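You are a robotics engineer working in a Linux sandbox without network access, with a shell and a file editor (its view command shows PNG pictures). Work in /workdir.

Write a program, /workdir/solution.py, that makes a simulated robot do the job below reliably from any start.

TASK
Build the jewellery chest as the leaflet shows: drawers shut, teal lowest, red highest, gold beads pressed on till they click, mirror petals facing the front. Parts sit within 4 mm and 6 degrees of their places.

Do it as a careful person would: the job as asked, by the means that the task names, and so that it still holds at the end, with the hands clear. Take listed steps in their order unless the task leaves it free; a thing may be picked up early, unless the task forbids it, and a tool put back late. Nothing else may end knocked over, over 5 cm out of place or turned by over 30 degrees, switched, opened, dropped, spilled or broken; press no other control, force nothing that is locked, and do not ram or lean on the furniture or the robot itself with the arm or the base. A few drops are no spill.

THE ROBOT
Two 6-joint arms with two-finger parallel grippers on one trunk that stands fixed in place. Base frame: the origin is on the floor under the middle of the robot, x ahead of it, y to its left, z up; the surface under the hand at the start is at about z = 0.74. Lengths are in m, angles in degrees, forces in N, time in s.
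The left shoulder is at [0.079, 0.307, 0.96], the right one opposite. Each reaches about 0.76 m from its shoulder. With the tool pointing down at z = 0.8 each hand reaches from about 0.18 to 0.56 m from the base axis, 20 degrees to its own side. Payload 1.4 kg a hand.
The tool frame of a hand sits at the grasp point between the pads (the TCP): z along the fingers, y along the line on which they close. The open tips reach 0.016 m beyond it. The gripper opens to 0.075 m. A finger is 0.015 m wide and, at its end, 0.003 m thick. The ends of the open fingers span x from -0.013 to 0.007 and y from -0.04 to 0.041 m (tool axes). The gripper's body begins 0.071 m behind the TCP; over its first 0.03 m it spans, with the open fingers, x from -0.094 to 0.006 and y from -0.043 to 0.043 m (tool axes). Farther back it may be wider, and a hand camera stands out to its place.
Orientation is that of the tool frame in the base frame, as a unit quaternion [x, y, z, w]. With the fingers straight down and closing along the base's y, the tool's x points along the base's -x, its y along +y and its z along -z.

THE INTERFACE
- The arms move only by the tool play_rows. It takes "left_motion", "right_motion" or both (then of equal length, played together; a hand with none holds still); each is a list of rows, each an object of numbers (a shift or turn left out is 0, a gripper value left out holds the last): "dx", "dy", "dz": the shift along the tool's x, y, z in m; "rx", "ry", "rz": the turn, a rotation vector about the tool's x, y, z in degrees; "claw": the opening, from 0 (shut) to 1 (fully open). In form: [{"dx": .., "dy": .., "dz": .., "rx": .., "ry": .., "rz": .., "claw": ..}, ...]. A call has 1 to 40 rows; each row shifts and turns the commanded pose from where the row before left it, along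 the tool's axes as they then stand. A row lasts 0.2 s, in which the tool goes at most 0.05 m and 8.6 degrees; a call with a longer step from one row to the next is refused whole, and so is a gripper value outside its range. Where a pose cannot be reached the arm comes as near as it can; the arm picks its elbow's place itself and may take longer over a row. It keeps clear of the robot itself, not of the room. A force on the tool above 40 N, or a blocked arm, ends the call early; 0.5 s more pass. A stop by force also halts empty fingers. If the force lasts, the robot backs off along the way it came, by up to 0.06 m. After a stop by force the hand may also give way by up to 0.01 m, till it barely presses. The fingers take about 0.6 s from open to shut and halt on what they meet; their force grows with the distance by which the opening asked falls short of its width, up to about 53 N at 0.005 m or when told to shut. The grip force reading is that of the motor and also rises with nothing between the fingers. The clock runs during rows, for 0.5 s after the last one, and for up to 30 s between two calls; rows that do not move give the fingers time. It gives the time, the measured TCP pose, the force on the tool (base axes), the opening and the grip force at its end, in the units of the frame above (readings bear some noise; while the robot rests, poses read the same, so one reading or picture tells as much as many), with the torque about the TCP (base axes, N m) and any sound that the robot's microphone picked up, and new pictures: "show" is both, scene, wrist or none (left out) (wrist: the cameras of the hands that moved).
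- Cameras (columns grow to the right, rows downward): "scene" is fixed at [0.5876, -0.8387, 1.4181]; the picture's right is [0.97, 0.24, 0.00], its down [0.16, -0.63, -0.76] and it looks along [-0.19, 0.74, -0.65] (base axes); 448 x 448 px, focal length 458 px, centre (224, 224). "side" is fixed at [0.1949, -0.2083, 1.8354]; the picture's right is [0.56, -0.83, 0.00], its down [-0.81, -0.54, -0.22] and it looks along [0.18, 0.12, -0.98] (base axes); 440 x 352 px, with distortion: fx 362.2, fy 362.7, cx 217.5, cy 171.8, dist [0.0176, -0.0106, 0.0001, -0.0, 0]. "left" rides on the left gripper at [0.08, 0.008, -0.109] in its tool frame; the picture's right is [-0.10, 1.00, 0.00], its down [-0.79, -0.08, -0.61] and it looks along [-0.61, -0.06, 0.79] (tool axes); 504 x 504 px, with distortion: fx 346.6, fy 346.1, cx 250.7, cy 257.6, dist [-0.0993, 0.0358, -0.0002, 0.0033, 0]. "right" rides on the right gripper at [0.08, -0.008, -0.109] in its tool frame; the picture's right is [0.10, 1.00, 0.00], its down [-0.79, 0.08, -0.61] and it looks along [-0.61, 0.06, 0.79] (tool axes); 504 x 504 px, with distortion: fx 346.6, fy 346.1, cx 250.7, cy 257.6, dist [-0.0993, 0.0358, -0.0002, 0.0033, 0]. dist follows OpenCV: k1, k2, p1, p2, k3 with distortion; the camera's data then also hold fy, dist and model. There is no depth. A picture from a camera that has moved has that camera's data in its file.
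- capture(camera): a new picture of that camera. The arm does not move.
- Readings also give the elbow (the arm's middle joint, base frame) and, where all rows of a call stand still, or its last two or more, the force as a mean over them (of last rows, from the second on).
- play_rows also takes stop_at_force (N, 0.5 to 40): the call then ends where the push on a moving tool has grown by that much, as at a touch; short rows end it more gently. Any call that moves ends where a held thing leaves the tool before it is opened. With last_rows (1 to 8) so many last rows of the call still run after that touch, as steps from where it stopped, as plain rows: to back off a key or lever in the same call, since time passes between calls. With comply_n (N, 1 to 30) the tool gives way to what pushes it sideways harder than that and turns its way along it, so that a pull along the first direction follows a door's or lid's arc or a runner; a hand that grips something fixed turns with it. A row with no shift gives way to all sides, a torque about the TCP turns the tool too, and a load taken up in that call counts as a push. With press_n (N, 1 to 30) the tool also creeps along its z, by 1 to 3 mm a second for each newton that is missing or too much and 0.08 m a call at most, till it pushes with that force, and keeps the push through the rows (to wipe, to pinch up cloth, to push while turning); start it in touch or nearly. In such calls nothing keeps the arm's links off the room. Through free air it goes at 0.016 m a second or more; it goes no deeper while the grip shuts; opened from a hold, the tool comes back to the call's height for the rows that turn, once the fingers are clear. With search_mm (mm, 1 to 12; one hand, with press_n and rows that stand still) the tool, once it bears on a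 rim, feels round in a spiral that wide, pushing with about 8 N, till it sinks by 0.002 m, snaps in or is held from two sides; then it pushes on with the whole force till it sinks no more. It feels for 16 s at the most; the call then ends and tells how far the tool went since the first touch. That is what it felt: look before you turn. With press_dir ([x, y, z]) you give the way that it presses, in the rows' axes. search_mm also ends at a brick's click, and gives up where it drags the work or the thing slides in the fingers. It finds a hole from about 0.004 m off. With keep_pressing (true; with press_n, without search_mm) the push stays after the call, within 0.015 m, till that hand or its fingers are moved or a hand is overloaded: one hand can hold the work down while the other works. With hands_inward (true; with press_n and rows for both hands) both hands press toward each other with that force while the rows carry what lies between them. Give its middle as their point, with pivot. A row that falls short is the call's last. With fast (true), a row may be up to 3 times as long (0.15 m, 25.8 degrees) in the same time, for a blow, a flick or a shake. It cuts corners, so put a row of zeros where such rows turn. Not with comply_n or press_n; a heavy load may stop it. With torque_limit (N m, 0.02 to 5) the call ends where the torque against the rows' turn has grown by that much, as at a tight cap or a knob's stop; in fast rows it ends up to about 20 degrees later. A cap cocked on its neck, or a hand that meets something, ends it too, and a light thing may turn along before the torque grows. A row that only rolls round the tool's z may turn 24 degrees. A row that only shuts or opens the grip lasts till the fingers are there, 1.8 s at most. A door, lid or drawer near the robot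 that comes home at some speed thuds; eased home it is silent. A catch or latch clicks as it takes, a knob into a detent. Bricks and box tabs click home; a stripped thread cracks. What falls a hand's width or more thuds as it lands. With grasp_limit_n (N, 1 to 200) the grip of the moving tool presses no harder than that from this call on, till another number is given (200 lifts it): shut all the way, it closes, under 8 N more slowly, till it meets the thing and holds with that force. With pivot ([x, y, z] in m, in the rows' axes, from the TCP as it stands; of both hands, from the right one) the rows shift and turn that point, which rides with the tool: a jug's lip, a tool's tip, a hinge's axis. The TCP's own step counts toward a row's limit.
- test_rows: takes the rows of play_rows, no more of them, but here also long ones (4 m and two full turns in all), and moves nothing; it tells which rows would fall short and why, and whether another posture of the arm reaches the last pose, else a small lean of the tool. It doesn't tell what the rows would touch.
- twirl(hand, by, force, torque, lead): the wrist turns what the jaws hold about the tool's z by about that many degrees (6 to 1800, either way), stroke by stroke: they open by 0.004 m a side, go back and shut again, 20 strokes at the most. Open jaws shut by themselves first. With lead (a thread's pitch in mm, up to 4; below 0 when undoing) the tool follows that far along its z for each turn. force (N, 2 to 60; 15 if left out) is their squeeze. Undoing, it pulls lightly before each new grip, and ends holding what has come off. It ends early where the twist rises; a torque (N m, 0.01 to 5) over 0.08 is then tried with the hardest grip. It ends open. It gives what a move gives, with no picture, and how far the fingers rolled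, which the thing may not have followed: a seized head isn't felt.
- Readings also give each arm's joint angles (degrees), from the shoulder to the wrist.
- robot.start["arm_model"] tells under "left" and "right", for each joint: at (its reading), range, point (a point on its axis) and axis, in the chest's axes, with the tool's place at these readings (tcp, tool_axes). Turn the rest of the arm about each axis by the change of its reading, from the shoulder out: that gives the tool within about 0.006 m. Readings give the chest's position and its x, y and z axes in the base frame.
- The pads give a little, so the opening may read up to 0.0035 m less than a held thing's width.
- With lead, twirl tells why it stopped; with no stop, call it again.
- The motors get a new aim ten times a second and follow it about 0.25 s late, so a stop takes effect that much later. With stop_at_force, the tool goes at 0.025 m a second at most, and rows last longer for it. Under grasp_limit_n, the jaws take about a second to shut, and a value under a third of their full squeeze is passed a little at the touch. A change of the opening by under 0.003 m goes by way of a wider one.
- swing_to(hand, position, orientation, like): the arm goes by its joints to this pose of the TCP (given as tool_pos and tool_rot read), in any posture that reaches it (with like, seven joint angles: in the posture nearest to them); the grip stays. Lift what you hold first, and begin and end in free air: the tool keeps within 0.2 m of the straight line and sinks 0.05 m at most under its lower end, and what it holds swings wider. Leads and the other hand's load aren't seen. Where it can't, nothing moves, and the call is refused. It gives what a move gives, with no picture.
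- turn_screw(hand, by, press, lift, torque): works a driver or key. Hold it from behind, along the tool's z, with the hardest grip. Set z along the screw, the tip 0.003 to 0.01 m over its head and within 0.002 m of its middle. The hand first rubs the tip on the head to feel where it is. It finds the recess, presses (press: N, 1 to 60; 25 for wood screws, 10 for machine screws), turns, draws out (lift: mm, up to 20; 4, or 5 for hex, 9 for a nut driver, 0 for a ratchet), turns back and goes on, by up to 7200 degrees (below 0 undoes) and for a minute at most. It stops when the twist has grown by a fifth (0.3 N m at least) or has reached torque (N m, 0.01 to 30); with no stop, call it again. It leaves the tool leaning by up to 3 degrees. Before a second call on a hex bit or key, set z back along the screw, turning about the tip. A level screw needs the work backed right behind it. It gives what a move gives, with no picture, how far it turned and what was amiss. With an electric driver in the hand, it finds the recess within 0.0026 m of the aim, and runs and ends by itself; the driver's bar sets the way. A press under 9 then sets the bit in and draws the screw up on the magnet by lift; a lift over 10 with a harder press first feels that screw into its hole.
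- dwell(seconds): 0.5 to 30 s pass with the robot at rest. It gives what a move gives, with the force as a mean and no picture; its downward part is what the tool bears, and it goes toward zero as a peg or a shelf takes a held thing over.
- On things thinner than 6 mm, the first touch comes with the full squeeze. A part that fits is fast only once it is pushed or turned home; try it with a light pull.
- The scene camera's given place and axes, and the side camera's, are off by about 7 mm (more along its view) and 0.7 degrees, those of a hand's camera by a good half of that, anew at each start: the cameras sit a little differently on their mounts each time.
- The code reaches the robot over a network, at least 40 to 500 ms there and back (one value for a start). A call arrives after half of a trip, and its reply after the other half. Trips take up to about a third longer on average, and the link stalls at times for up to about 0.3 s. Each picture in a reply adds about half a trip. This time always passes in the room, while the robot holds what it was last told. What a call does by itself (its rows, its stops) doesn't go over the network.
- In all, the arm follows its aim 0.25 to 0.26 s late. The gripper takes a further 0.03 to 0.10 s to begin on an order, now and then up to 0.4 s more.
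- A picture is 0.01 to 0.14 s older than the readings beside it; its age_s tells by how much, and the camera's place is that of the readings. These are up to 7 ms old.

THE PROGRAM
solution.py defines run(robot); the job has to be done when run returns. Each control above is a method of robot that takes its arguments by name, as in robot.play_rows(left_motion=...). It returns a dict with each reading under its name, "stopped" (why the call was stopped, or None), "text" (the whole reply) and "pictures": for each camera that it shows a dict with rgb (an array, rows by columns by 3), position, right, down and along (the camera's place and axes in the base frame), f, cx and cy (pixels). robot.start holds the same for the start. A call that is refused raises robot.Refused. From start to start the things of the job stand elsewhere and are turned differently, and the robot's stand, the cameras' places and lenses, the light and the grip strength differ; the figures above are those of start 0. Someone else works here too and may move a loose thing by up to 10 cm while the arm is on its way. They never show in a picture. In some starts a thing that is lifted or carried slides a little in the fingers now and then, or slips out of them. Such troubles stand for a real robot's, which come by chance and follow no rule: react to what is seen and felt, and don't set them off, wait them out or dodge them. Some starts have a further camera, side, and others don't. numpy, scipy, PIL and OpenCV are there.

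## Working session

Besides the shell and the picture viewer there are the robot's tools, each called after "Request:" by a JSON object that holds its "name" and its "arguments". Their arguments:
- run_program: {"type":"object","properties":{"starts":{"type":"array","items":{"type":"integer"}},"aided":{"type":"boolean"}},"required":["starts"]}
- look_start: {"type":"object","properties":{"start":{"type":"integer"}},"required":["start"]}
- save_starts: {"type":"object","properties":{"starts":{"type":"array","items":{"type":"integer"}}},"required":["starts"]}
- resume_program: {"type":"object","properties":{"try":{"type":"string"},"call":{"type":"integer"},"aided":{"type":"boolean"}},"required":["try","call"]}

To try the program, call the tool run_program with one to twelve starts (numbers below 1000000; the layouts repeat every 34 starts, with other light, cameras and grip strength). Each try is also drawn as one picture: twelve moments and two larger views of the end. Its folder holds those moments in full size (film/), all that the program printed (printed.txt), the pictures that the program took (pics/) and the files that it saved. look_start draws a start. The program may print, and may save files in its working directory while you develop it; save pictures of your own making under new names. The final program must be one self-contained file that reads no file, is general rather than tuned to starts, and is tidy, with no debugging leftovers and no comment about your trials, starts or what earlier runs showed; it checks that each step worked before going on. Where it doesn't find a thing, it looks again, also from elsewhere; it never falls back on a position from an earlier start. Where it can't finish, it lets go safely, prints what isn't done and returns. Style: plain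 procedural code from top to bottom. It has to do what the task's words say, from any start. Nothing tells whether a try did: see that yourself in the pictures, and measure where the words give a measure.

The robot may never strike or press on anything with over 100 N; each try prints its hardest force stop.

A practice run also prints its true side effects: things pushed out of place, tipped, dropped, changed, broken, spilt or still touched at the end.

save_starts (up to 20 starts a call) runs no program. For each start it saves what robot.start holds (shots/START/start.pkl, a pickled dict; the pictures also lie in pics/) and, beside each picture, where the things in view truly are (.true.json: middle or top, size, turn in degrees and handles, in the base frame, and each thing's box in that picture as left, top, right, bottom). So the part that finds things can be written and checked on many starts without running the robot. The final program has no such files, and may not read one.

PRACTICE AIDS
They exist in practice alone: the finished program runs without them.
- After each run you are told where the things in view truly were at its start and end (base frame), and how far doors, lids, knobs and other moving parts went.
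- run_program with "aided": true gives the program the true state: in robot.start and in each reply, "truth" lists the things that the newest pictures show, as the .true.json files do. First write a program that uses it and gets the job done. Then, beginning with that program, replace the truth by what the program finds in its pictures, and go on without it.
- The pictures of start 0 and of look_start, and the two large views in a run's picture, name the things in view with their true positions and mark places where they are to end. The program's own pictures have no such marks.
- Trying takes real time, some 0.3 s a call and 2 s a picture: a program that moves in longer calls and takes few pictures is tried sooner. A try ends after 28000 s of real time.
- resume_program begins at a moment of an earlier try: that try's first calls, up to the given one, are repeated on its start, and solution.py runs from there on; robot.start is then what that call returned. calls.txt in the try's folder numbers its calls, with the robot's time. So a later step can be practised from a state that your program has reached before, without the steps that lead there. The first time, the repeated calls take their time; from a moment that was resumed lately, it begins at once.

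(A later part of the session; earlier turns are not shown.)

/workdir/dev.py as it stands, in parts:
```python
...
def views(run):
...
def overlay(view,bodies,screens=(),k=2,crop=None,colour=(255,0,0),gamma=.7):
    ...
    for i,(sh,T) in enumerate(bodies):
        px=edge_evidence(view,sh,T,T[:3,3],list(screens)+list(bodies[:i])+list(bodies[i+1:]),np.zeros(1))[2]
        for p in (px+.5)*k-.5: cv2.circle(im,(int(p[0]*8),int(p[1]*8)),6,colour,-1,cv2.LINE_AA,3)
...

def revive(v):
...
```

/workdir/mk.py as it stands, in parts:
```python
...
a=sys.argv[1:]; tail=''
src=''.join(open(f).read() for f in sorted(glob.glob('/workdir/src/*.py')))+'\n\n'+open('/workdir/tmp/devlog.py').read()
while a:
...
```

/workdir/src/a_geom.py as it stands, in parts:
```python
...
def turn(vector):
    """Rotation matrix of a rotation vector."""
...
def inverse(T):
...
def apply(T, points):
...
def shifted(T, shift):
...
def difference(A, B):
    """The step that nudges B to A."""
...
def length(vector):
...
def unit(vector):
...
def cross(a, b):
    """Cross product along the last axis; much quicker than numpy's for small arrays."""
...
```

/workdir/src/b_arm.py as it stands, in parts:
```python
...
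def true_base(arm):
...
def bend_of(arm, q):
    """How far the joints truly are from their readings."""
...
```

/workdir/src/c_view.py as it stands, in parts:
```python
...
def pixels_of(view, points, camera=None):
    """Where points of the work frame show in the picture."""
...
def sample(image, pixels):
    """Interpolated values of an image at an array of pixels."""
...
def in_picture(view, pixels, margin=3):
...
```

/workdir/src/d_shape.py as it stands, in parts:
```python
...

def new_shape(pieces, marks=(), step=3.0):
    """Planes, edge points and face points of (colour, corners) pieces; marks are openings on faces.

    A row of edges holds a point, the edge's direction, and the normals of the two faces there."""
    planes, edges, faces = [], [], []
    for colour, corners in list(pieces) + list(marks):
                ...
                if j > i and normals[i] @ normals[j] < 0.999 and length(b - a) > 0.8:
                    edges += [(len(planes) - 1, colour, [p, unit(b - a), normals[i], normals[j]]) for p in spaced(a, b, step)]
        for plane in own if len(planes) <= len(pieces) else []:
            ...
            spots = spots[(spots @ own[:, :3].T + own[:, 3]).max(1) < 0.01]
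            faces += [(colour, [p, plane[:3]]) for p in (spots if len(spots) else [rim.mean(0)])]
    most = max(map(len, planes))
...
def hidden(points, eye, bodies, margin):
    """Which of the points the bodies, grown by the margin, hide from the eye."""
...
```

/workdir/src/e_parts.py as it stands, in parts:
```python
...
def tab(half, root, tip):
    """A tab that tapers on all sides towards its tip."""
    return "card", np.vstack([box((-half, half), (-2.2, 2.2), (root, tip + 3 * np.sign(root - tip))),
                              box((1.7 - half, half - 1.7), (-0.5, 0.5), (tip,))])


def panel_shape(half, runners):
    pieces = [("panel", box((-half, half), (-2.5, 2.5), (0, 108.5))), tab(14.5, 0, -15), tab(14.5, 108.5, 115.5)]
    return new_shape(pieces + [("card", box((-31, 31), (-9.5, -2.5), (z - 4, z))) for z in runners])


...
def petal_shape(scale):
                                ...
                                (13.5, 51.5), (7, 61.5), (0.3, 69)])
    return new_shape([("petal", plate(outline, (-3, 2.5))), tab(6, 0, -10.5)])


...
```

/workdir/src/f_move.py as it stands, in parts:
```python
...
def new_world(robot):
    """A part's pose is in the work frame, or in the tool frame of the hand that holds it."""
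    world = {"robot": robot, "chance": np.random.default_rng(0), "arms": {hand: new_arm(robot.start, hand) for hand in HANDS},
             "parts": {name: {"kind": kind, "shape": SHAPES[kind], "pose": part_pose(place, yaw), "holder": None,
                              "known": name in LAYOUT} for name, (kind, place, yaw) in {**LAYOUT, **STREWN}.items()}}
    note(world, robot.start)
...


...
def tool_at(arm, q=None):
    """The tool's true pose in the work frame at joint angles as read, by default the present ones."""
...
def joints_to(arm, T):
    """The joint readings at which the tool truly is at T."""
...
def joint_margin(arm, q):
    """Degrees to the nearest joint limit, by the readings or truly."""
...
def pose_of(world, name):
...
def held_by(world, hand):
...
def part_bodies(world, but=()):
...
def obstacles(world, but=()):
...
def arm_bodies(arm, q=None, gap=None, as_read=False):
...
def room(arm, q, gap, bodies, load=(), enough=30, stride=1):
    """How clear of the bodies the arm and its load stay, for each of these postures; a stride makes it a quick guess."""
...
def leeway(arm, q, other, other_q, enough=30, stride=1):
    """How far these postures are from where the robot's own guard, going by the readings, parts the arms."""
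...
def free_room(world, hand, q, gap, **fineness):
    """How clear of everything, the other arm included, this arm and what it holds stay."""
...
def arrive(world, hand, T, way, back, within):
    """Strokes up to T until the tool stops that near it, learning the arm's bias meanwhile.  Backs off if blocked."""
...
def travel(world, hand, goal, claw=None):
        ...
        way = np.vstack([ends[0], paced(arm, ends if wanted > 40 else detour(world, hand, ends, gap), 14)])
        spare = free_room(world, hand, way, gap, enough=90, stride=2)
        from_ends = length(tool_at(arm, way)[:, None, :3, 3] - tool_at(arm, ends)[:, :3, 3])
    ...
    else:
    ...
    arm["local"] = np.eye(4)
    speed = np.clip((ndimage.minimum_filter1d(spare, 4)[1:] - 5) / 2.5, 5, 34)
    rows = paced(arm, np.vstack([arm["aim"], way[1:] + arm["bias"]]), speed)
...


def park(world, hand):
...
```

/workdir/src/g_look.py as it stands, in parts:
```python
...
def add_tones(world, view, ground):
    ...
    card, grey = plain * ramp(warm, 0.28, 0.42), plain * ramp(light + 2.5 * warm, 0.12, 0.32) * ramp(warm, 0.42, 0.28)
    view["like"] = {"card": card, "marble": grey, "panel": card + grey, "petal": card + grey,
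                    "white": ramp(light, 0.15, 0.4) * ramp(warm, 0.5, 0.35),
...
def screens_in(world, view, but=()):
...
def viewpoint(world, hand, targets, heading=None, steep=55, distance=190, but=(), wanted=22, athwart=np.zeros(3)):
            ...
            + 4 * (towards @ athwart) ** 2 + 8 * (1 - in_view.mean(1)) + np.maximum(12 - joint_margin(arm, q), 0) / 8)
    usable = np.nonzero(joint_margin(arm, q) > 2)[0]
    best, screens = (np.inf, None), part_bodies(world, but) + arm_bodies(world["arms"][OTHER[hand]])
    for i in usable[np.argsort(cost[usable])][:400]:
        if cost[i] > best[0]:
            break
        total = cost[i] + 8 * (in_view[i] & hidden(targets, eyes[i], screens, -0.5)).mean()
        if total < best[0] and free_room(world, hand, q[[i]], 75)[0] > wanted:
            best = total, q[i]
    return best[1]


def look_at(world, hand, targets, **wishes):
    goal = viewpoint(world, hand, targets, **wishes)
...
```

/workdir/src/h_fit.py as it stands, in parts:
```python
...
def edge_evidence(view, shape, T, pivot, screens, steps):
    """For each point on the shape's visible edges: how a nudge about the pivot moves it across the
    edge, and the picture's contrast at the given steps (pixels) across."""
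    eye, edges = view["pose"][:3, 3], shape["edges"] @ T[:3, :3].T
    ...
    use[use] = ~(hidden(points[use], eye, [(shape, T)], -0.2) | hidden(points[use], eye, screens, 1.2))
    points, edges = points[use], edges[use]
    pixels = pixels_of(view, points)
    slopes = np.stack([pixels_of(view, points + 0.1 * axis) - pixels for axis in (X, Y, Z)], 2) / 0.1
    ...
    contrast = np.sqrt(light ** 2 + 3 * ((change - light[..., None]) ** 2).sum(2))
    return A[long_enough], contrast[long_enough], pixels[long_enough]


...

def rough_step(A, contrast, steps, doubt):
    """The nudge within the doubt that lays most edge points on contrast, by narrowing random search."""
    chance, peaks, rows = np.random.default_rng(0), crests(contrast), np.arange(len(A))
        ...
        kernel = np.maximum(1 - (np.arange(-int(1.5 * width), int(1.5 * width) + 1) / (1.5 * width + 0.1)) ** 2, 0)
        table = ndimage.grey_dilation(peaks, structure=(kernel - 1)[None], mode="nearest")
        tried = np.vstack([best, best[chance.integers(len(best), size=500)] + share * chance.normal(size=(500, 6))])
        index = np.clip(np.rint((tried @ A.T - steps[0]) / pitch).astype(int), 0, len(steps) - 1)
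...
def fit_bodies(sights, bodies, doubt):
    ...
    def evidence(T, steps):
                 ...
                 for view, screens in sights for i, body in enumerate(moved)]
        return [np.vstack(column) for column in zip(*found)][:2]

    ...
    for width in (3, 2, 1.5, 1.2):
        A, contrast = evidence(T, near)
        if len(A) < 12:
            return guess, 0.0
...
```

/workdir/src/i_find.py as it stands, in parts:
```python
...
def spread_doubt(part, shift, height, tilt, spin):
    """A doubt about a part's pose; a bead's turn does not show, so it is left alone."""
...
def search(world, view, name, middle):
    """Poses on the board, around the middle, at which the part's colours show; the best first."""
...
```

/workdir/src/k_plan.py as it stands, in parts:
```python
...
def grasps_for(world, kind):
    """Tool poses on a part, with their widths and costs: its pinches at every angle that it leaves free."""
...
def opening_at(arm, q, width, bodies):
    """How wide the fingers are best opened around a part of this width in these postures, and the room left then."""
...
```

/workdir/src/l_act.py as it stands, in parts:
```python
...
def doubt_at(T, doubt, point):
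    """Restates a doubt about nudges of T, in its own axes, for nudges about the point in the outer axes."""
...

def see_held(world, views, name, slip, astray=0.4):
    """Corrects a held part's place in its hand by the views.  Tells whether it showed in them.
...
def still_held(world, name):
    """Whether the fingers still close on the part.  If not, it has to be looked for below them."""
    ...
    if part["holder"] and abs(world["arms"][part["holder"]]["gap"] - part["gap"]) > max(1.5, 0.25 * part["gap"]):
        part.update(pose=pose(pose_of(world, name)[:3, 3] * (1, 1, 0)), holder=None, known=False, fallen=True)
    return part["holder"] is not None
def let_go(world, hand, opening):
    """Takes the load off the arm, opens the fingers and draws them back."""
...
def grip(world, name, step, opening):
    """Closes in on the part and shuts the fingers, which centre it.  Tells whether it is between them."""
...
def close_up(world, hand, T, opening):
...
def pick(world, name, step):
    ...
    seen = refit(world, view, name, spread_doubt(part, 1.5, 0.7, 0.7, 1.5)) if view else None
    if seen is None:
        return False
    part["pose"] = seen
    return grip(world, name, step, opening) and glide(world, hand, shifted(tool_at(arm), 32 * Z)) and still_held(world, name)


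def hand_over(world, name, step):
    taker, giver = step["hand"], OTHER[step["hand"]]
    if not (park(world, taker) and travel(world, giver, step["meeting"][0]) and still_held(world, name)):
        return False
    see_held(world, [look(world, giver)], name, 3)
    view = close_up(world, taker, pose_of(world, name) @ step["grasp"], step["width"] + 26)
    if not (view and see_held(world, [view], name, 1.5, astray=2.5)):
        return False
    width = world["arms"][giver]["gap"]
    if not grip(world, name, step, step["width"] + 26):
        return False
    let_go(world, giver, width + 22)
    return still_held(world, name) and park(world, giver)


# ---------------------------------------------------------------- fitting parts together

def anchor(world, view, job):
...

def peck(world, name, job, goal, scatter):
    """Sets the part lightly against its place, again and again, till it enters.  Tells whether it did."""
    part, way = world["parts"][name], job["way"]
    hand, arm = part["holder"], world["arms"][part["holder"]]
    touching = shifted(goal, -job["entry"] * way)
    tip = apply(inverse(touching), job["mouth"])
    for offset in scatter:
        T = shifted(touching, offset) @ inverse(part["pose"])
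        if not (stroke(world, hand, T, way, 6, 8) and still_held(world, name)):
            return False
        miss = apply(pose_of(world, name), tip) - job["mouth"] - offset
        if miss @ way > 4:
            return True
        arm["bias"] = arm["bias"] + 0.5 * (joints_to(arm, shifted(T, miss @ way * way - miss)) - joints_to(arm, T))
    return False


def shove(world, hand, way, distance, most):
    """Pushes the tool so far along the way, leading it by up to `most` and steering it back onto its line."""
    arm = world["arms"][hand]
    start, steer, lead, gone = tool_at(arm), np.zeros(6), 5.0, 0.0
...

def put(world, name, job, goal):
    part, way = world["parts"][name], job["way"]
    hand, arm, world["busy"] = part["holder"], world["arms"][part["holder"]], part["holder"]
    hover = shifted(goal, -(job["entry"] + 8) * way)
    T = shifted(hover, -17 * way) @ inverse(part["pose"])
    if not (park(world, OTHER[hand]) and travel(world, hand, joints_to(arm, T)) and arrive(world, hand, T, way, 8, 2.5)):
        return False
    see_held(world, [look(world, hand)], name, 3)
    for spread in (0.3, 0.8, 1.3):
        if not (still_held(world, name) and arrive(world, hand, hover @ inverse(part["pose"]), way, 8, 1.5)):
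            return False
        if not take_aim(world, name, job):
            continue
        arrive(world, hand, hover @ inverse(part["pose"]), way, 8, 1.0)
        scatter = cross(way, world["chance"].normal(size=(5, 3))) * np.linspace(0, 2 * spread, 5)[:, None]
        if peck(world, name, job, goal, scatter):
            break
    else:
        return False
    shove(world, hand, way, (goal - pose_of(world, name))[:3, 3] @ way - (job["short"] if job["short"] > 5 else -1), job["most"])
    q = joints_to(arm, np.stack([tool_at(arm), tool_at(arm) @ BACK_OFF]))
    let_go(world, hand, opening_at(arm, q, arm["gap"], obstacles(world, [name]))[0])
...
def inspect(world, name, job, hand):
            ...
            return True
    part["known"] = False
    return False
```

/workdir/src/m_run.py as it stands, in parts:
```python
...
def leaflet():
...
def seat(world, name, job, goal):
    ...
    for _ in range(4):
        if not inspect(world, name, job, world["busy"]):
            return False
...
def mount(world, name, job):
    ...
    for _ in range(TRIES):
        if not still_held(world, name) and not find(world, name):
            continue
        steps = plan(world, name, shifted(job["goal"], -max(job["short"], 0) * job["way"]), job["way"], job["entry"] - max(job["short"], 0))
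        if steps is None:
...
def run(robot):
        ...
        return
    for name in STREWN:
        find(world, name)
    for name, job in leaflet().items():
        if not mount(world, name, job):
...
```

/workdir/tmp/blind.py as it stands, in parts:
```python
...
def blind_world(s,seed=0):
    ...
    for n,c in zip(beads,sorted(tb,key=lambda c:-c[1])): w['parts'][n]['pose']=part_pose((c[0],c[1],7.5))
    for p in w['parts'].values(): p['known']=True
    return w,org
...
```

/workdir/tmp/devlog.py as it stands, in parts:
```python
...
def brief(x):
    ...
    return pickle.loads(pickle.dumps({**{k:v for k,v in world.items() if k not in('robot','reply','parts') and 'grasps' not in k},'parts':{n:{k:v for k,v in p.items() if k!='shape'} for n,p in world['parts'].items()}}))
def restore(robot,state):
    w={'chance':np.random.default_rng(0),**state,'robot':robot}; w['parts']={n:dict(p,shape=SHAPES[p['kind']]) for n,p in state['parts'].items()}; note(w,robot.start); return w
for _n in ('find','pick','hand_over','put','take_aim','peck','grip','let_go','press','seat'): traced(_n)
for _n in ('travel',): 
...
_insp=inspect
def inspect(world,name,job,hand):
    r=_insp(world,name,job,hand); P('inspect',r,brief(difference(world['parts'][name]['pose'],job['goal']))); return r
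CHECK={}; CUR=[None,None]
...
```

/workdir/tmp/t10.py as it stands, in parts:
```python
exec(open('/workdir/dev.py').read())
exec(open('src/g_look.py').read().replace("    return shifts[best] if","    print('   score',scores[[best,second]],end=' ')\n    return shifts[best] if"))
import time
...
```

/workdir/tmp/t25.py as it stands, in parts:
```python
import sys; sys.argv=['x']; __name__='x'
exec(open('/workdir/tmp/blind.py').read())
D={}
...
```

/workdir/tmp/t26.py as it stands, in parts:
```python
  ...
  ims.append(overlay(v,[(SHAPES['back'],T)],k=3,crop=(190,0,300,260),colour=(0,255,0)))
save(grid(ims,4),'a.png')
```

View /workdir/tmp/a.png

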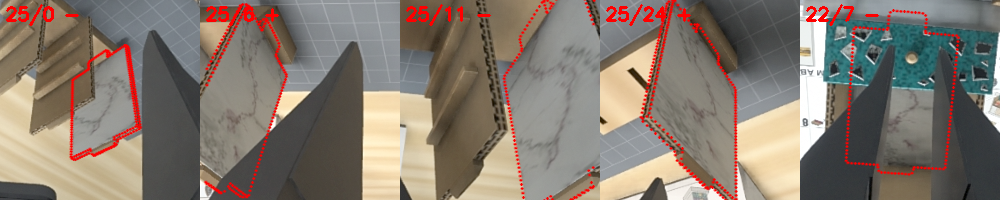

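```bash
cd /workdir; python - <<'E'
def sub(p,*pairs):
    s=open(p).read()
    for a,b in zip(pairs[::2],pairs[1::2]):
        assert a in s,(p,a); s=s.replace(a,b)
    open(p,'w').write(s)
sub('src/d_shape.py',
'''    A row of edges holds a point, the edge's direction, and the normals of the two faces there."""''',
'''    A row of edges holds a point, the edge's direction, and the normals of the two faces there.
    A colour that is "faced" is so on its two broad sides only, and plain card around the rim."""''',
'''edges += [(len(planes) - 1, colour, [p,''','''colours = [colour_of(colour, normal) for normal in normals[[i, j]]]
                    edges += [(len(planes) - 1, colours, [p,''',
'''faces += [(colour, [p, plane[:3]])''','''faces += [(colour, [p, plane[:3]])''',
'''def new_shape(''','''def colour_of(colour, normal):
    return "card" if colour == "faced" and abs(normal[1]) < 0.9 else colour


def new_shape(''')
sub('src/e_parts.py','("panel", box','("faced", box','("petal", plate','("faced", plate',
'(-2.2, 2.2), (root','(-2.4, 2.4), (root')
sub('src/g_look.py','"panel": card + grey, "petal": card + grey,','"faced": card + grey,',
'''    usable = np.nonzero(joint_margin(arm, q) > 2)[0]
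    best, screens = (np.inf, None), part_bodies(world, but) + arm_bodies(world["arms"][OTHER[hand]])
    for i in usable[np.argsort(cost[usable])][:400]:
        if cost[i] > best[0]:
            break
        total = cost[i] + 8 * (in_view[i] & hidden(targets, eyes[i], screens, -0.5)).mean()
        if total < best[0] and free_room(world, hand, q[[i]], 75)[0] > wanted:
            best = total, q[i]
    return best[1]
''','''    usable = np.nonzero(joint_margin(arm, q) > 2)[0]
    usable, screens = usable[np.argsort(cost[usable])][:800], part_bodies(world, but) + arm_bodies(world["arms"][OTHER[hand]])
    best = np.inf, None
    for batch in np.split(usable, range(100, len(usable), 100)):
        if len(batch) == 0 or cost[batch[0]] > best[0] - 1:
            break
        for i in batch[free_room(world, hand, q[batch], 75, enough=wanted + 5, stride=7) > wanted + 2][:30]:
            total = cost[i] + 8 * (in_view[i] & hidden(targets, eyes[i], screens, -0.5)).mean() if cost[i] < best[0] else np.inf
            if total < best[0] and free_room(world, hand, q[[i]], 75)[0] > wanted:
                best = total, q[i]
    return best[1]
''')
sub('src/h_fit.py',
'''    edge, and the picture's contrast at the given steps (pixels) across."""''','''    edge, and at the given steps (pixels) across, the picture's contrast and how well the colours next to it fit."""''',
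'''    points, edges = points[use], edges[use]
''','''    points, edges, facing, colours = points[use], edges[use], facing[use], shape["edge colours"][use]
''',
'''    return A[long_enough], contrast[long_enough], pixels[long_enough]
''','''    fitting = np.zeros_like(contrast)
    for k in (0, 1):
        inward = unit(cross(cross(edges[:, 3 - k], edges[:, 2 + k]), edges[:, 2 + k]))
        offset = (inward * by_shift).sum(1)
        spots = pixels[:, None] + (steps + np.clip(2 * offset, -2, 2)[:, None])[..., None] * across[:, None]
        for colour in set(colours[:, k]) & set(view.get("like", ())):
            rows = (colours[:, k] == colour) & facing[:, k]
            fitting[rows] += sample(view["like"][colour], spots[rows]) / facing[rows].sum(1)[:, None]
    return A[long_enough], contrast[long_enough], fitting[long_enough], pixels[long_enough]
''',
'def rough_step(A, contrast, steps, doubt):','def rough_step(A, contrast, fitting, steps, doubt):',
'lays most edge points on contrast, by','lays most edge points on contrast and the right colours, by',
'''mode="nearest")
''','''mode="nearest") + 0.5 * fitting
''',
'zip(*found)][:2]','zip(*found)][:3]',
'''        A, contrast = evidence(T, near)
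''','''        A, contrast, _ = evidence(T, near)
''')
sub('dev.py','np.zeros(1))[2]','np.zeros(1))[3]')
E
sed -i 's/save(grid(ims,4)/save(grid([i[::2,::2] for i in ims],8)/' tmp/t26.py; python tmp/t26.py
```

```text
26 0.5 [-0.   1.1  0.7 -0.2 -0.2  0.5] 0.89
26 1 [-0.3  1.1  1.  -0.2 -0.4  0.5] 0.89
26 3 [-0.7  1.2  2.  -0.1  0.1  0.6] 0.95
26 6 [ 0.6  1.5  5.6 -0.  -0.1  0.7] 1.0
28 0.5 [ 0.   0.9  0.2 -0.  -0.1  0.5] 0.65
28 1 [ 0.   0.9  1.1 -0.1 -0.4  0.4] 0.72
28 3 [-1.5  1.4  7.  -0.1 -2.4  0.7] 0.83
28 6 [-4.7  1.8  9.8 -0.  -3.7  1. ] 0.94
27 2.5 [-0.6  1.9  0.3 -0.4 -0.5  1.3] 0.71
27 4 [ 1.4  1.8  0.4 -0.3 -0.1  1.3] 0.75
27 6 [-3.5  2.   0.2 -0.6 -0.2  1.5] 0.69
29 2.5 [ 0.4  0.9  2.1 -0.2 -0.7  0. ] 0.71
29 4 [ 1.3  0.9 -1.1 -0.3  0.3  0.5] 0.71
29 6 [ 0.5  0.9  2.2 -0.3 -0.5  0.4] 0.71
```

```bash
cd /workdir; cat > tmp/t28.py <<'E'
exec(open('/workdir/dev.py').read())
C=[]
for run in ('025','022','018'):
  V=views(run); last={}
  for i,v in enumerate(V):
    w,u=revive(v); h=held_by(w,u['camera'])
    if h and w['parts'][h[0]]['kind'] in('side','back','top'):
        key=(h[0],u['camera'],round(w['parts'][h[0]]['gap'],1)); last.setdefault(key,w['parts'][h[0]]['pose'].copy()); C.append((run,i,v,h[0],last[key]))
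for run,i,v,n,P0 in C:
  out=[]
  for lat,tilt in ((.4,.5),(.8,1.2)):
    w,u=revive(v); w['parts'][n]['pose']=P0.copy(); slip=3
    tool=tool_at(w['arms'][u['camera']]); T=pose_of(w,n)
    spread=np.array((slip,lat,slip,tilt,slip,tilt))
    F,s=fit_bodies([(u,screens_in(w,u,[n]))],[(w['parts'][n]['shape'],T)],doubt_at(tool,np.diag(spread**2),T[:3,3]))
    out.append('%-36s %.2f'%(difference(inverse(tool)@F@inverse(P0),np.eye(4)).round(1),s))
  print(run,i,n[:6],u['camera'][0],*out)
E
python tmp/t28.py
```

```text
025 12 first  r [ 0.1  0.4 -0.5 -0.   0.   0.5]      0.86 [ 0.   0.4 -0.2  0.   0.1  0.5]      0.86
025 14 first  r [ 0.2  0.3 -0.8 -0.1 -0.   0.5]      0.81 [-0.   0.3 -0.2 -0.1  0.2  0.6]      0.80
025 18 second l [ 0.2 -0.   1.7 -0.1 -1.8  0.1]      0.91 [ 0.2 -0.1  1.8 -0.1 -1.7  0.1]      0.92
025 20 second r [-1.4  0.4  2.  -0.  -0.3  0.6]      0.96 [-1.5  0.4  2.1 -0.  -0.4  0.6]      0.96
025 22 second r [-1.4  0.4  1.9 -0.  -0.3  0.6]      0.96 [-1.4  0.4  2.1 -0.  -0.3  0.6]      0.96
025 26 back p r [ 1.4  0.4  3.7 -0.1 -1.   0.7]      0.98 [-1.2  0.3  2.6 -0.1  0.1  0.6]      0.98
025 28 back p r [-0.1  0.3  2.9 -0.1 -1.9  0.7]      0.86 [-1.   0.3  3.9 -0.1 -3.8  1. ]      0.94
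018 2 back p r [ 2.5  0.  -3.5 -0.3 -0.3  0.6]      0.92 [ 2.4 -0.  -3.7 -0.3 -0.4  0.7]      0.92
018 4 back p r [ 2.2  0.  -4.1 -0.2 -0.8  0.5]      0.96 [ 0.9  0.6 -4.9 -1.  -2.3  0.9]      0.83
018 7 top l [-0.2  0.5 -0.6 -0.2 -0.4  0.1]      0.86 [-0.3  0.7 -0.1  0.4 -0.3  0.1]      0.86
018 8 top l [-0.3  0.5 -0.2 -0.2 -0.6  0.3]      0.85 [-0.3  0.7 -0.   0.  -0.5  0.3]      0.85
018 9 top l [-0.3  0.5  0.1 -0.3 -0.6  0.4]      0.84 [-0.3  0.5 -0.  -0.3 -0.6  0.4]      0.84
018 10 top l [-0.3  0.4  0.3 -0.4 -0.6  0.5]      0.87 [-0.3  0.5  0.1 -0.4 -0.6  0.5]      0.85
018 11 top l [-0.3  0.5  0.5 -0.4 -0.5  0.5]      0.87 [-0.3  0.5  0.1 -0.6 -0.6  0.5]      0.85
```

```bash
cd /workdir; cat > tmp/sub.py <<'E'
def sub(p,*pairs):
    p='/workdir/'+p; s=open(p).read()
    for a,b in zip(pairs[::2],pairs[1::2]):
        assert a in s,(p,a); s=s.replace(a,b)
    open(p,'w').write(s)
def swap(p,name,new):
    "replaces a top-level function"
    import re
    p='/workdir/'+p; s=open(p).read(); i=s.index('def '+name+'('); m=re.search(r'\n\n\n(?=\S)',s[i:]); j=i+m.start()+1 if m else len(s)
    open(p,'w').write(s[:i]+new.strip('\n')+'\n'+s[j:])
E
python - <<'E'
exec(open('/workdir/tmp/sub.py').read())
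swap('src/l_act.py','see_held','''
def see_held(world, views, name, astray):
    """Corrects a held part's place in its hand by the views.  Tells whether it showed in them.

    It may have slid and turned on the pads, and the hand itself may be `astray` by so many mm."""
    part = world["parts"][name]
    tool, T, turns = tool_at(world["arms"][part["holder"]]), pose_of(world, name), part["kind"] != "bead"
    sights, best = [(view, screens_in(world, view, [name])) for view in views], (0.5, None)
    for slip in (2.5, 7):
        spread = np.hypot((slip, 0.3, slip, 0.7, slip, 0.7), np.repeat((astray, astray / 3), 3)) * np.repeat((1, turns), 3)
        seen, support = fit_bodies(sights, [(part["shape"], T)], doubt_at(tool, np.diag(spread ** 2), T[:3, 3]))
        if support > best[0]:
            best = support + 0.05, inverse(tool) @ seen
        if support > 0.65:
            break
    if best[1] is not None:
        part["pose"] = best[1]
    return best[1] is not None
''')
swap('src/l_act.py','hand_over','''
def hand_over(world, name, step):
    taker, giver = step["hand"], OTHER[step["hand"]]
    if not (park(world, taker) and travel(world, giver, step["meeting"][0]) and still_held(world, name)):
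        return False
    view = close_up(world, taker, pose_of(world, name) @ step["grasp"], step["width"] + 26)
    if not (view and still_held(world, name)):
        return False
    if not (see_held(world, [view], name, 2) or see_held(world, [view, look(world, giver)], name, 1.5)):
        return False
    width = world["arms"][giver]["gap"]
    if not grip(world, name, step, step["width"] + 26):
        return False
    let_go(world, giver, width + 22)
    return still_held(world, name) and park(world, giver)
''')
swap('src/l_act.py','take_aim','''
def take_aim(world, name, job, goal):
    """Measures the held part against its place, with its own hand's camera and with the other one.

    The other hand stays to watch if it is out of the way there."""
    part, targets = world["parts"][name], []
    hand, arm, other = part["holder"], world["arms"][part["holder"]], world["arms"][OTHER[part["holder"]]]
    for names in ([name], job["on"]):
        edges = np.vstack([apply(pose_of(world, each), world["parts"][each]["shape"]["edges"][:, 0]) for each in names])
        near = np.exp(-length(edges - job["mouth"]) / 25)
        targets += list(world["chance"].choice(edges, 25, p=near / near.sum()))
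    eye = (tool_at(arm) @ arm["camera"])[:3, 3]
    watch = look_at(world, OTHER[hand], targets, steep=35, distance=180, but=[name] + job["on"], wanted=28, athwart=unit(job["mouth"] - eye))
    views = [view for view in (look(world, hand), watch) if view and (anchor(world, view, job) or view["placed"])]
    seen = len(views) > 0 and still_held(world, name) and see_held(world, views, name, 0.7)
    T = goal @ inverse(part["pose"]) if seen else tool_at(arm)
    q = joints_to(arm, np.stack([T, T @ BACK_OFF, shifted(T, -job["entry"] * job["way"])]))
    stays = watch and min(room(arm, q, arm["gap"] + 22, arm_bodies(other)).min() - 5, leeway(arm, q, other, other["q"]).min()) > 12
    world["watcher"] = OTHER[hand] if stays else hand
    return (stays or park(world, OTHER[hand])) and seen
''')
swap('src/l_act.py','peck','''
def peck(world, name, job, goal, scatter):
    """Sets the part lightly against its place and rubs it about there, again and again, till it enters.  Tells whether it did."""
    part, way = world["parts"][name], job["way"]
    hand, arm = part["holder"], world["arms"][part["holder"]]
    touching = shifted(goal, -job["entry"] * way)
    tip = apply(inverse(touching), job["mouth"])
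    circle = 4 * turn(np.arange(0, 361, 45)[:, None] * way) @ np.roll(way, 1) + 3 * way
    for offset in scatter:
        T = shifted(touching, offset) @ inverse(part["pose"])
        if not (stroke(world, hand, T, way, 6, 8) and still_held(world, name)):
            return False
        miss = apply(pose_of(world, name), tip) - job["mouth"] - offset
        if miss @ way < 4.5:
            play(world, hand, arm["aim"] + joints_to(arm, shifted(T, np.vstack([circle, 3 * way]))) - joints_to(arm, T))
        if (apply(pose_of(world, name), tip) - job["mouth"]) @ way > 4.5:
            return True
        arm["bias"] = arm["bias"] + 0.5 * (joints_to(arm, shifted(T, miss @ way * way - miss)) - joints_to(arm, T))
    return False
''')
swap('src/l_act.py','put','''
def put(world, name, job, goal):
    part, way = world["parts"][name], job["way"]
    hand, arm = part["holder"], world["arms"][part["holder"]]
    hover, near = (shifted(goal, -(job["entry"] + back) * way) for back in (22, 6))
    if not (park(world, OTHER[hand]) and travel(world, hand, joints_to(arm, hover @ inverse(part["pose"])))):
        return False
    for spread in (0.3, 0.8, 1.3):
        if not (still_held(world, name) and arrive(world, hand, hover @ inverse(part["pose"]), way, 6, 3)):
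            return False
        scatter = cross(way, world["chance"].normal(size=(4, 3))) * np.linspace(0, 2 * spread, 4)[:, None]
        if (take_aim(world, name, job, goal) and arrive(world, hand, near @ inverse(part["pose"]), way, 8, 1.0)
                and peck(world, name, job, goal, scatter)):
            break
    else:
        return False
    shove(world, hand, way, (goal - pose_of(world, name))[:3, 3] @ way - (job["short"] if job["short"] > 5 else -1), job["most"])
    q = joints_to(arm, np.stack([tool_at(arm), tool_at(arm) @ BACK_OFF]))
    let_go(world, hand, opening_at(arm, q, arm["gap"], obstacles(world, [name]))[0])
    return True
''')
swap('src/l_act.py','inspect','''
def inspect(world, name, job):
    """Measures where a part that was let go sits: from where the hands are, else from the side.  Tells whether it showed."""
    part, way, watcher = world["parts"][name], job["way"], world["watcher"]
    doubt = spread_doubt(part, 0.8, 0.8, 1.5, 1.5)
    doubt[:3, :3] += 3.5 ** 2 * np.outer(way, way)
    for hand, steep in ((watcher, None), (OTHER[watcher], None), (watcher, 45), (OTHER[watcher], 30)):
        if steep is None:
            view = look(world, hand)
        else:
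            targets = apply(part["pose"], part["shape"]["edges"][::10, 0])
            view = park(world, OTHER[hand]) and look_at(world, hand, targets, steep=steep, but=[name] + job["on"], athwart=way)
        seen = refit(world, view, name, doubt) if view and (anchor(world, view, job) or view["placed"]) else None
        if seen is not None:
            part["pose"] = seen
            return True
    part["known"] = False
    return False
''')
sub('src/l_act.py','world["busy"]','world["watcher"]',
'''    if seen is None:
        return False
    part["pose"] = seen
''','''    if seen is None:
        part["sure"] = False
        return False
    part["pose"] = seen
''','holder=None, known=False, fallen=True)','holder=None, known=False, sure=False, fallen=True)',
'''    part["known"] = False
    return False''','''    part["sure"] = False
    return False''')
sub('src/m_run.py','inspect(world, name, job, world["busy"])','inspect(world, name, job)',
'''        if not still_held(world, name) and not find(world, name):
            continue
''','''        if not (still_held(world, name) or part["sure"] or find(world, name)):
            return False
''','''    for name in STREWN:
        find(world, name)
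''','''    for name in [*STREWN, *leaflet()]:
        if not world["parts"][name]["sure"]:
            find(world, name)
''')
sub('src/f_move.py','"known": name in LAYOUT}','"known": name in LAYOUT, "sure": name in ("jig", "plinth")}',
'''    """A part's pose is in the work frame, or in the tool frame of the hand that holds it."""''',
'''    """A part's pose is in the work frame, or in the tool frame of the hand that holds it.

    A part that is "known" is kept clear of; it is "sure" once it has been seen there."""''',
'np.clip((ndimage.minimum_filter1d(spare, 4)[1:] - 5) / 2.5, 5, 34)','np.clip(ndimage.minimum_filter1d(spare, 3)[1:] / 1.7 - 2, 6, 42)',
'free_room(world, hand, way, gap, enough=90, stride=2)','free_room(world, hand, way, gap, enough=75, stride=2)')
swap('src/i_find.py','find','''
def recognise(world, view, name, middle):
    """Looks in the view for a part, where it is taken to be or else around the middle."""
    part = world["parts"][name]
    T = refit(world, view, name, spread_doubt(part, 2.5, 1, 1.5, 2)) if part["known"] else None
    for guess in search(world, view, name, middle) if T is None and middle is not None else []:
        T = refit(world, view, name, spread_doubt(part, 4, 1.5, 2.5, 5), guess)
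        if T is not None:
            break
    if T is not None:
        part.update(pose=T, known=True, sure=True)
    return T is not None


def find(world, name):
    """Looks for a part where it was last, then ever farther around, from changing sides.  Notes what else shows."""
    part = world["parts"][name]
    last = apply(part["pose"], (part["shape"]["low"] + part["shape"]["high"]) / 2)
    spots = sorted((np.array([x, y, 10.0]) for x in (-140, 20) for y in range(-420, 421, 140)), key=lambda spot: length(spot - last))
    for count, spot in enumerate([last, last] + spots):
        nearer = min(HANDS, key=lambda hand: length(true_base(world["arms"][hand])[:3, 3] - spot))
        for hand in (nearer, OTHER[nearer])[::-1 if count == 1 else 1]:
            view = park(world, OTHER[hand]) and look_at(world, hand, spot, steep=60, distance=260 if count else 230, but=[name])
            if view:
                break
        if view and recognise(world, view, name, spot):
            for other, each in world["parts"].items():
                place = each["pose"][:3, 3]
                if not (each["sure"] or each["holder"]) and in_picture(view, pixels_of(view, place), 40):
                    recognise(world, view, other, None if each["known"] else place)
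            return True
    part["known"] = False
    return False
''')
sub('tmp/devlog.py','def inspect(world,name,job,hand):\n    r=_insp(world,name,job,hand)','def inspect(world,name,job):\n    r=_insp(world,name,job)',
"def restore(robot,state):","_peck=peck\ndef peck(world,name,job,*a):\n    r=_peck(world,name,job,*a); P('pecked',brief(difference(pose_of(world,name),a[0]))); return r\ndef restore(robot,state):")
sub('tmp/blind.py',"p['known']=True","p['known']=p['sure']=True")
E
export OMP_NUM_THREADS=1 OPENBLAS_NUM_THREADS=1; (timeout 560 python tmp/blind.py 0 1 17 > tmp/b1.txt 2>&1 &  timeout 560 python tmp/blind.py 2 7 6 > tmp/b2.txt 2>&1; wait); cat tmp/b1.txt tmp/b2.txt
```

```text
0 [ 503. -150.  748.] [-443.  150.  212.] robot 794s looks 66 cpu {'travel': 45, 'viewpoint': 7, 'plan': 23}

1 [ 453. -100.  748.] [-393.  100.  212.] robot 438s looks 39 cpu {'travel': 30, 'viewpoint': 6, 'plan': 19}
   top                NOT DONE plan FAILED
   teal drawer        NOT DONE plan FAILED
   purple drawer      NOT DONE plan FAILED
   red drawer         NOT DONE plan FAILED
17 [503.   0. 748.] [-443.    0.  212.] robot 589s looks 57 cpu {'travel': 36, 'viewpoint': 5, 'plan': 16}
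   first short petal  NOT DONE plan FAILED
2 [ 503. -100.  748.] [-443.  100.  212.] robot 781s looks 66 cpu {'travel': 44, 'viewpoint': 7, 'plan': 22}

7 [503. -50. 748.] [-443.   50.  212.] robot 594s looks 56 cpu {'travel': 38, 'viewpoint': 6, 'plan': 18}
   teal drawer        NOT DONE r[22 -38 33] l[-22 0 19] 1s | travel FAILED | put FAILED
6 [ 453. -150.  748.] [-393.  150.  212.] robot 387s looks 37 cpu {'travel': 25, 'viewpoint': 5, 'plan': 15}
   top                NOT DONE plan FAILED
   teal drawer        NOT DONE plan FAILED
   purple drawer      NOT DONE plan FAILED
   red drawer         NOT DONE plan FAILED
```

```bash
cd /workdir; cat > tmp/t29.py <<'E'
"why a plan fails: t29.py start job"
import sys; A=sys.argv[1:]; sys.argv=['x']; __name__='x'
exec(open('/workdir/tmp/blind.py').read())
J=leaflet(); cache={}
for s,job in zip(A[::2],A[1::2]):
    w,org=blind_world(int(s)); w.update(cache); n=[k for k in J if k.startswith(job)][0]
    for k in list(J)[:list(J).index(n)]: w['parts'][k]['pose']=J[k]['goal']
    for h in HANDS: a=w['arms'][h]; a['q']=a['aim']=np.array([20 if h=='left' else -20,-15,0,75,0,0.])
    j=J[n]; goal=shifted(j['goal'],-max(j['short'],0)*j['way']); part=w['parts'][n]
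    G,W,C=grasps_for(w,part['kind']); B=obstacles(w,[n]); print('start',s,n,org,len(G))
    for end,P,clear in (('pick',part['pose'],30*Z),('put',goal,-(j['entry']-max(j['short'],0)+25)*j['way'])):
        for h,a in w['arms'].items():
            T=P@G; q=joints_to(a,np.stack([T,T@BACK_OFF,shifted(T,clear)])); m=joint_margin(a,q).min(0); out=[]
            for i in np.argsort(-m)[:150]:
                if m[i]<-12: break
                r=min(room(a,q[:2,i],W[i]+8,B).min(),room(a,q[2:,i],W[i],B).min()) if m[i]>-12 else -99
                qq=np.vstack([q[:,i],q[:,i]+bend_of(a,q[:,i])]); mm=np.minimum(qq-LIMITS[:,0],LIMITS[:,1]-qq).min(0)
                out.append((min(m[i],r),'%s z%s w%d m%.0f(j%d) r%.0f'%(G[i][:3,3].round().astype(int).tolist(),T[i][:3,2].round(1).tolist(),W[i],m[i],mm.argmin()+1,r)))
            out.sort(reverse=True); print(' ',end,h[0],sum(o[0]>1.5 for o in out),' | '.join(o[1] for o in out[:2]).replace(', ',' ').replace('-0.0','0'))
    cache={k:v for k,v in w.items() if 'grasps' in k}
E
export OMP_NUM_THREADS=1 OPENBLAS_NUM_THREADS=1; python tmp/t29.py 1 top 1 teal 1 red 6 top 17 "first short" 4 tall 12 tall 12 "first short"
```

```text
start 1 top [ 453. -100.  748.] 148
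  pick l 12 [18 30 30] z[0.0 0 -1.0] w18 m41(j4) r14 | [18 0 30] z[0.0 0 -1.0] w18 m38(j4) r14
  pick r 0 [-37 30 6] z[0.3 0.9 0.0] w11 m-10(j4) r-30 | [-21 42 6] z[-0.2 1.0 0.0] w11 m15(j4) r-30
  put l 0 [-34 32 6] z[0 -1.0 0.0] w11 m12(j4) r-1 | [-20 45 6] z[0 -1.0 0.0] w11 m14(j4) r-2
  put r 12 [18 -33 30] z[0.0 0.3 -1.0] w18 m11(j4) r10 | [18 -34 29] z[0.0 0.3 -1.0] w18 m16(j4) r10
start 1 teal drawer [ 453. -100.  748.] 62
  pick l 0 
  pick r 24 [18 -38 34] z[0.0 0.0 -1.0] w3 m45(j4) r18 | [18 38 34] z[0.0 0.0 -1.0] w3 m44(j4) r18
  put l 0 [13 38 32] z[0.6 0.0 -0.8] w3 m47(j3) r-7 | [13 -38 32] z[0.6 0.0 -0.8] w3 m16(j3) r-7
  put r 0 [13 -38 32] z[0.6 0.0 -0.8] w3 m33(j3) r-7 | [13 38 32] z[0.6 0.0 -0.8] w3 m47(j3) r-7
start 1 red drawer [ 453. -100.  748.] 62
  pick l 0 
  pick r 25 [18 38 34] z[0.0 0.0 -1.0] w3 m27(j4) r18 | [18 -38 34] z[0.0 0.0 -1.0] w3 m24(j4) r18
  put l 0 [-20 0 23] z[0.6 0.0 -0.8] w6 m34(j4) r-3 | [13 38 33] z[0.5 0.0 -0.9] w3 m31(j4) r-5
  put r 0 [-20 0 23] z[0.6 0.0 -0.8] w6 m41(j3) r-3 | [18 38 34] z[0.0 0.0 -1.0] w3 m6(j4) r-5
start 6 top [ 453. -150.  748.] 148
  pick l 22 [18 30 30] z[0.0 0.0 -1.0] w18 m45(j4) r14 | [18 0 30] z[0.0 0.0 -1.0] w18 m44(j4) r14
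  pick r 0 [-22 44 6] z[-0.3 1.0 0.0] w11 m10(j4) r-30 | [-37 1 6] z[-0.5 0.9 0.0] w11 m0(j5) r-30
  put l 0 [-36 -29 6] z[0.9 -0.5 0.0] w11 m4(j4) r-0 | [-36 2 6] z[0.3 -1.0 0.0] w11 m-1(j4) r3
  put r 15 [18 27 30] z[0.0 0.3 -1.0] w18 m10(j4) r10 | [18 26 29] z[0.0 0.3 -1.0] w18 m12(j6) r10
start 17 first short petal [503.   0. 748.] 240
  pick l 29 [0 0 36] z[0.0 0.0 -1.0] w5 m31(j4) r20 | [-2 0 35] z[0.7 0.0 -0.7] w5 m22(j3) r19
  pick r 3 [-3 0 34] z[0.9 0.0 -0.5] w5 m23(j3) r20 | [-3 0 23] z[0.9 0.0 -0.5] w5 m24(j3) r9
  put l 14 [-4 0 33] z[0.0 -1.0 -0.3] w5 m20(j5) r21 | [0 -8 24] z[1.0 0.0 0.0] w26 m22(j4) r18
  put r 22 [3 0 34] z[0 0.9 -0.5] w5 m25(j5) r21 | [0 -8 26] z[1.0 0.0 -0.3] w26 m45(j5) r15
start 4 tall petal [ 553. -150.  748.] 240
  pick l 18 [-2 0 52] z[0.5 0.0 -0.9] w5 m45(j3) r30 | [-2 0 51] z[0.7 0.0 -0.7] w5 m51(j5) r30
  pick r 21 [-2 0 52] z[0.5 0.0 -0.9] w5 m54(j3) r30 | [-2 0 51] z[0.7 0.0 -0.7] w5 m56(j5) r30
  put l 4 [-4 0 30] z[0.0 -1.0 0.3] w5 m5(j3) r4 | [-4 0 48] z[0.0 -1.0 0.3] w5 m7(j3) r4
  put r 0 [0 -8 36] z[1.0 0.0 0.0] w40 m13(j4) r-1 | [0 -8 38] z[1.0 0.0 -0.3] w40 m44(j3) r-1
start 12 tall petal [553. 100. 748.] 240
  pick l 34 [-2 0 52] z[0.5 0.0 -0.9] w5 m49(j3) r30 | [-2 0 51] z[0.7 0.0 -0.7] w5 m30(j3) r30
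  pick r 4 [0 -7 40] z[0.0 0.9 -0.5] w40 m21(j3) r13 | [-4 0 50] z[1.0 0.0 -0.3] w5 m6(j3) r7
  put l 0 [-4 0 15] z[0.0 -1.0 -0.3] w5 m0(j3) r4 | [0 -8 36] z[1.0 0.0 0.0] w40 m14(j4) r-1
  put r 4 [4 0 32] z[0 1.0 0] w5 m18(j5) r4 | [4 0 49] z[0 1.0 0] w5 m18(j5) r4
start 12 first short petal [553. 100. 748.] 240
  pick l 31 [0 0 36] z[0.0 0.0 -1.0] w5 m31(j4) r20 | [-2 0 35] z[0.7 0.0 -0.7] w5 m27(j3) r19
  pick r 0 [0 -8 14] z[0.0 1.0 0.0] w28 m13(j3) r-29 | [0 -8 16] z[0.0 1.0 -0.3] w28 m11(j3) r-30
  put l 10 [0 -8 26] z[1.0 0.0 -0.3] w26 m52(j4) r15 | [0 -8 24] z[1.0 0.0 0.0] w26 m14(j4) r18
  put r 11 [0 -8 24] z[1.0 0.0 0.0] w26 m27(j4) r18 | [0 -8 26] z[1.0 0.0 -0.3] w26 m41(j5) r15
```

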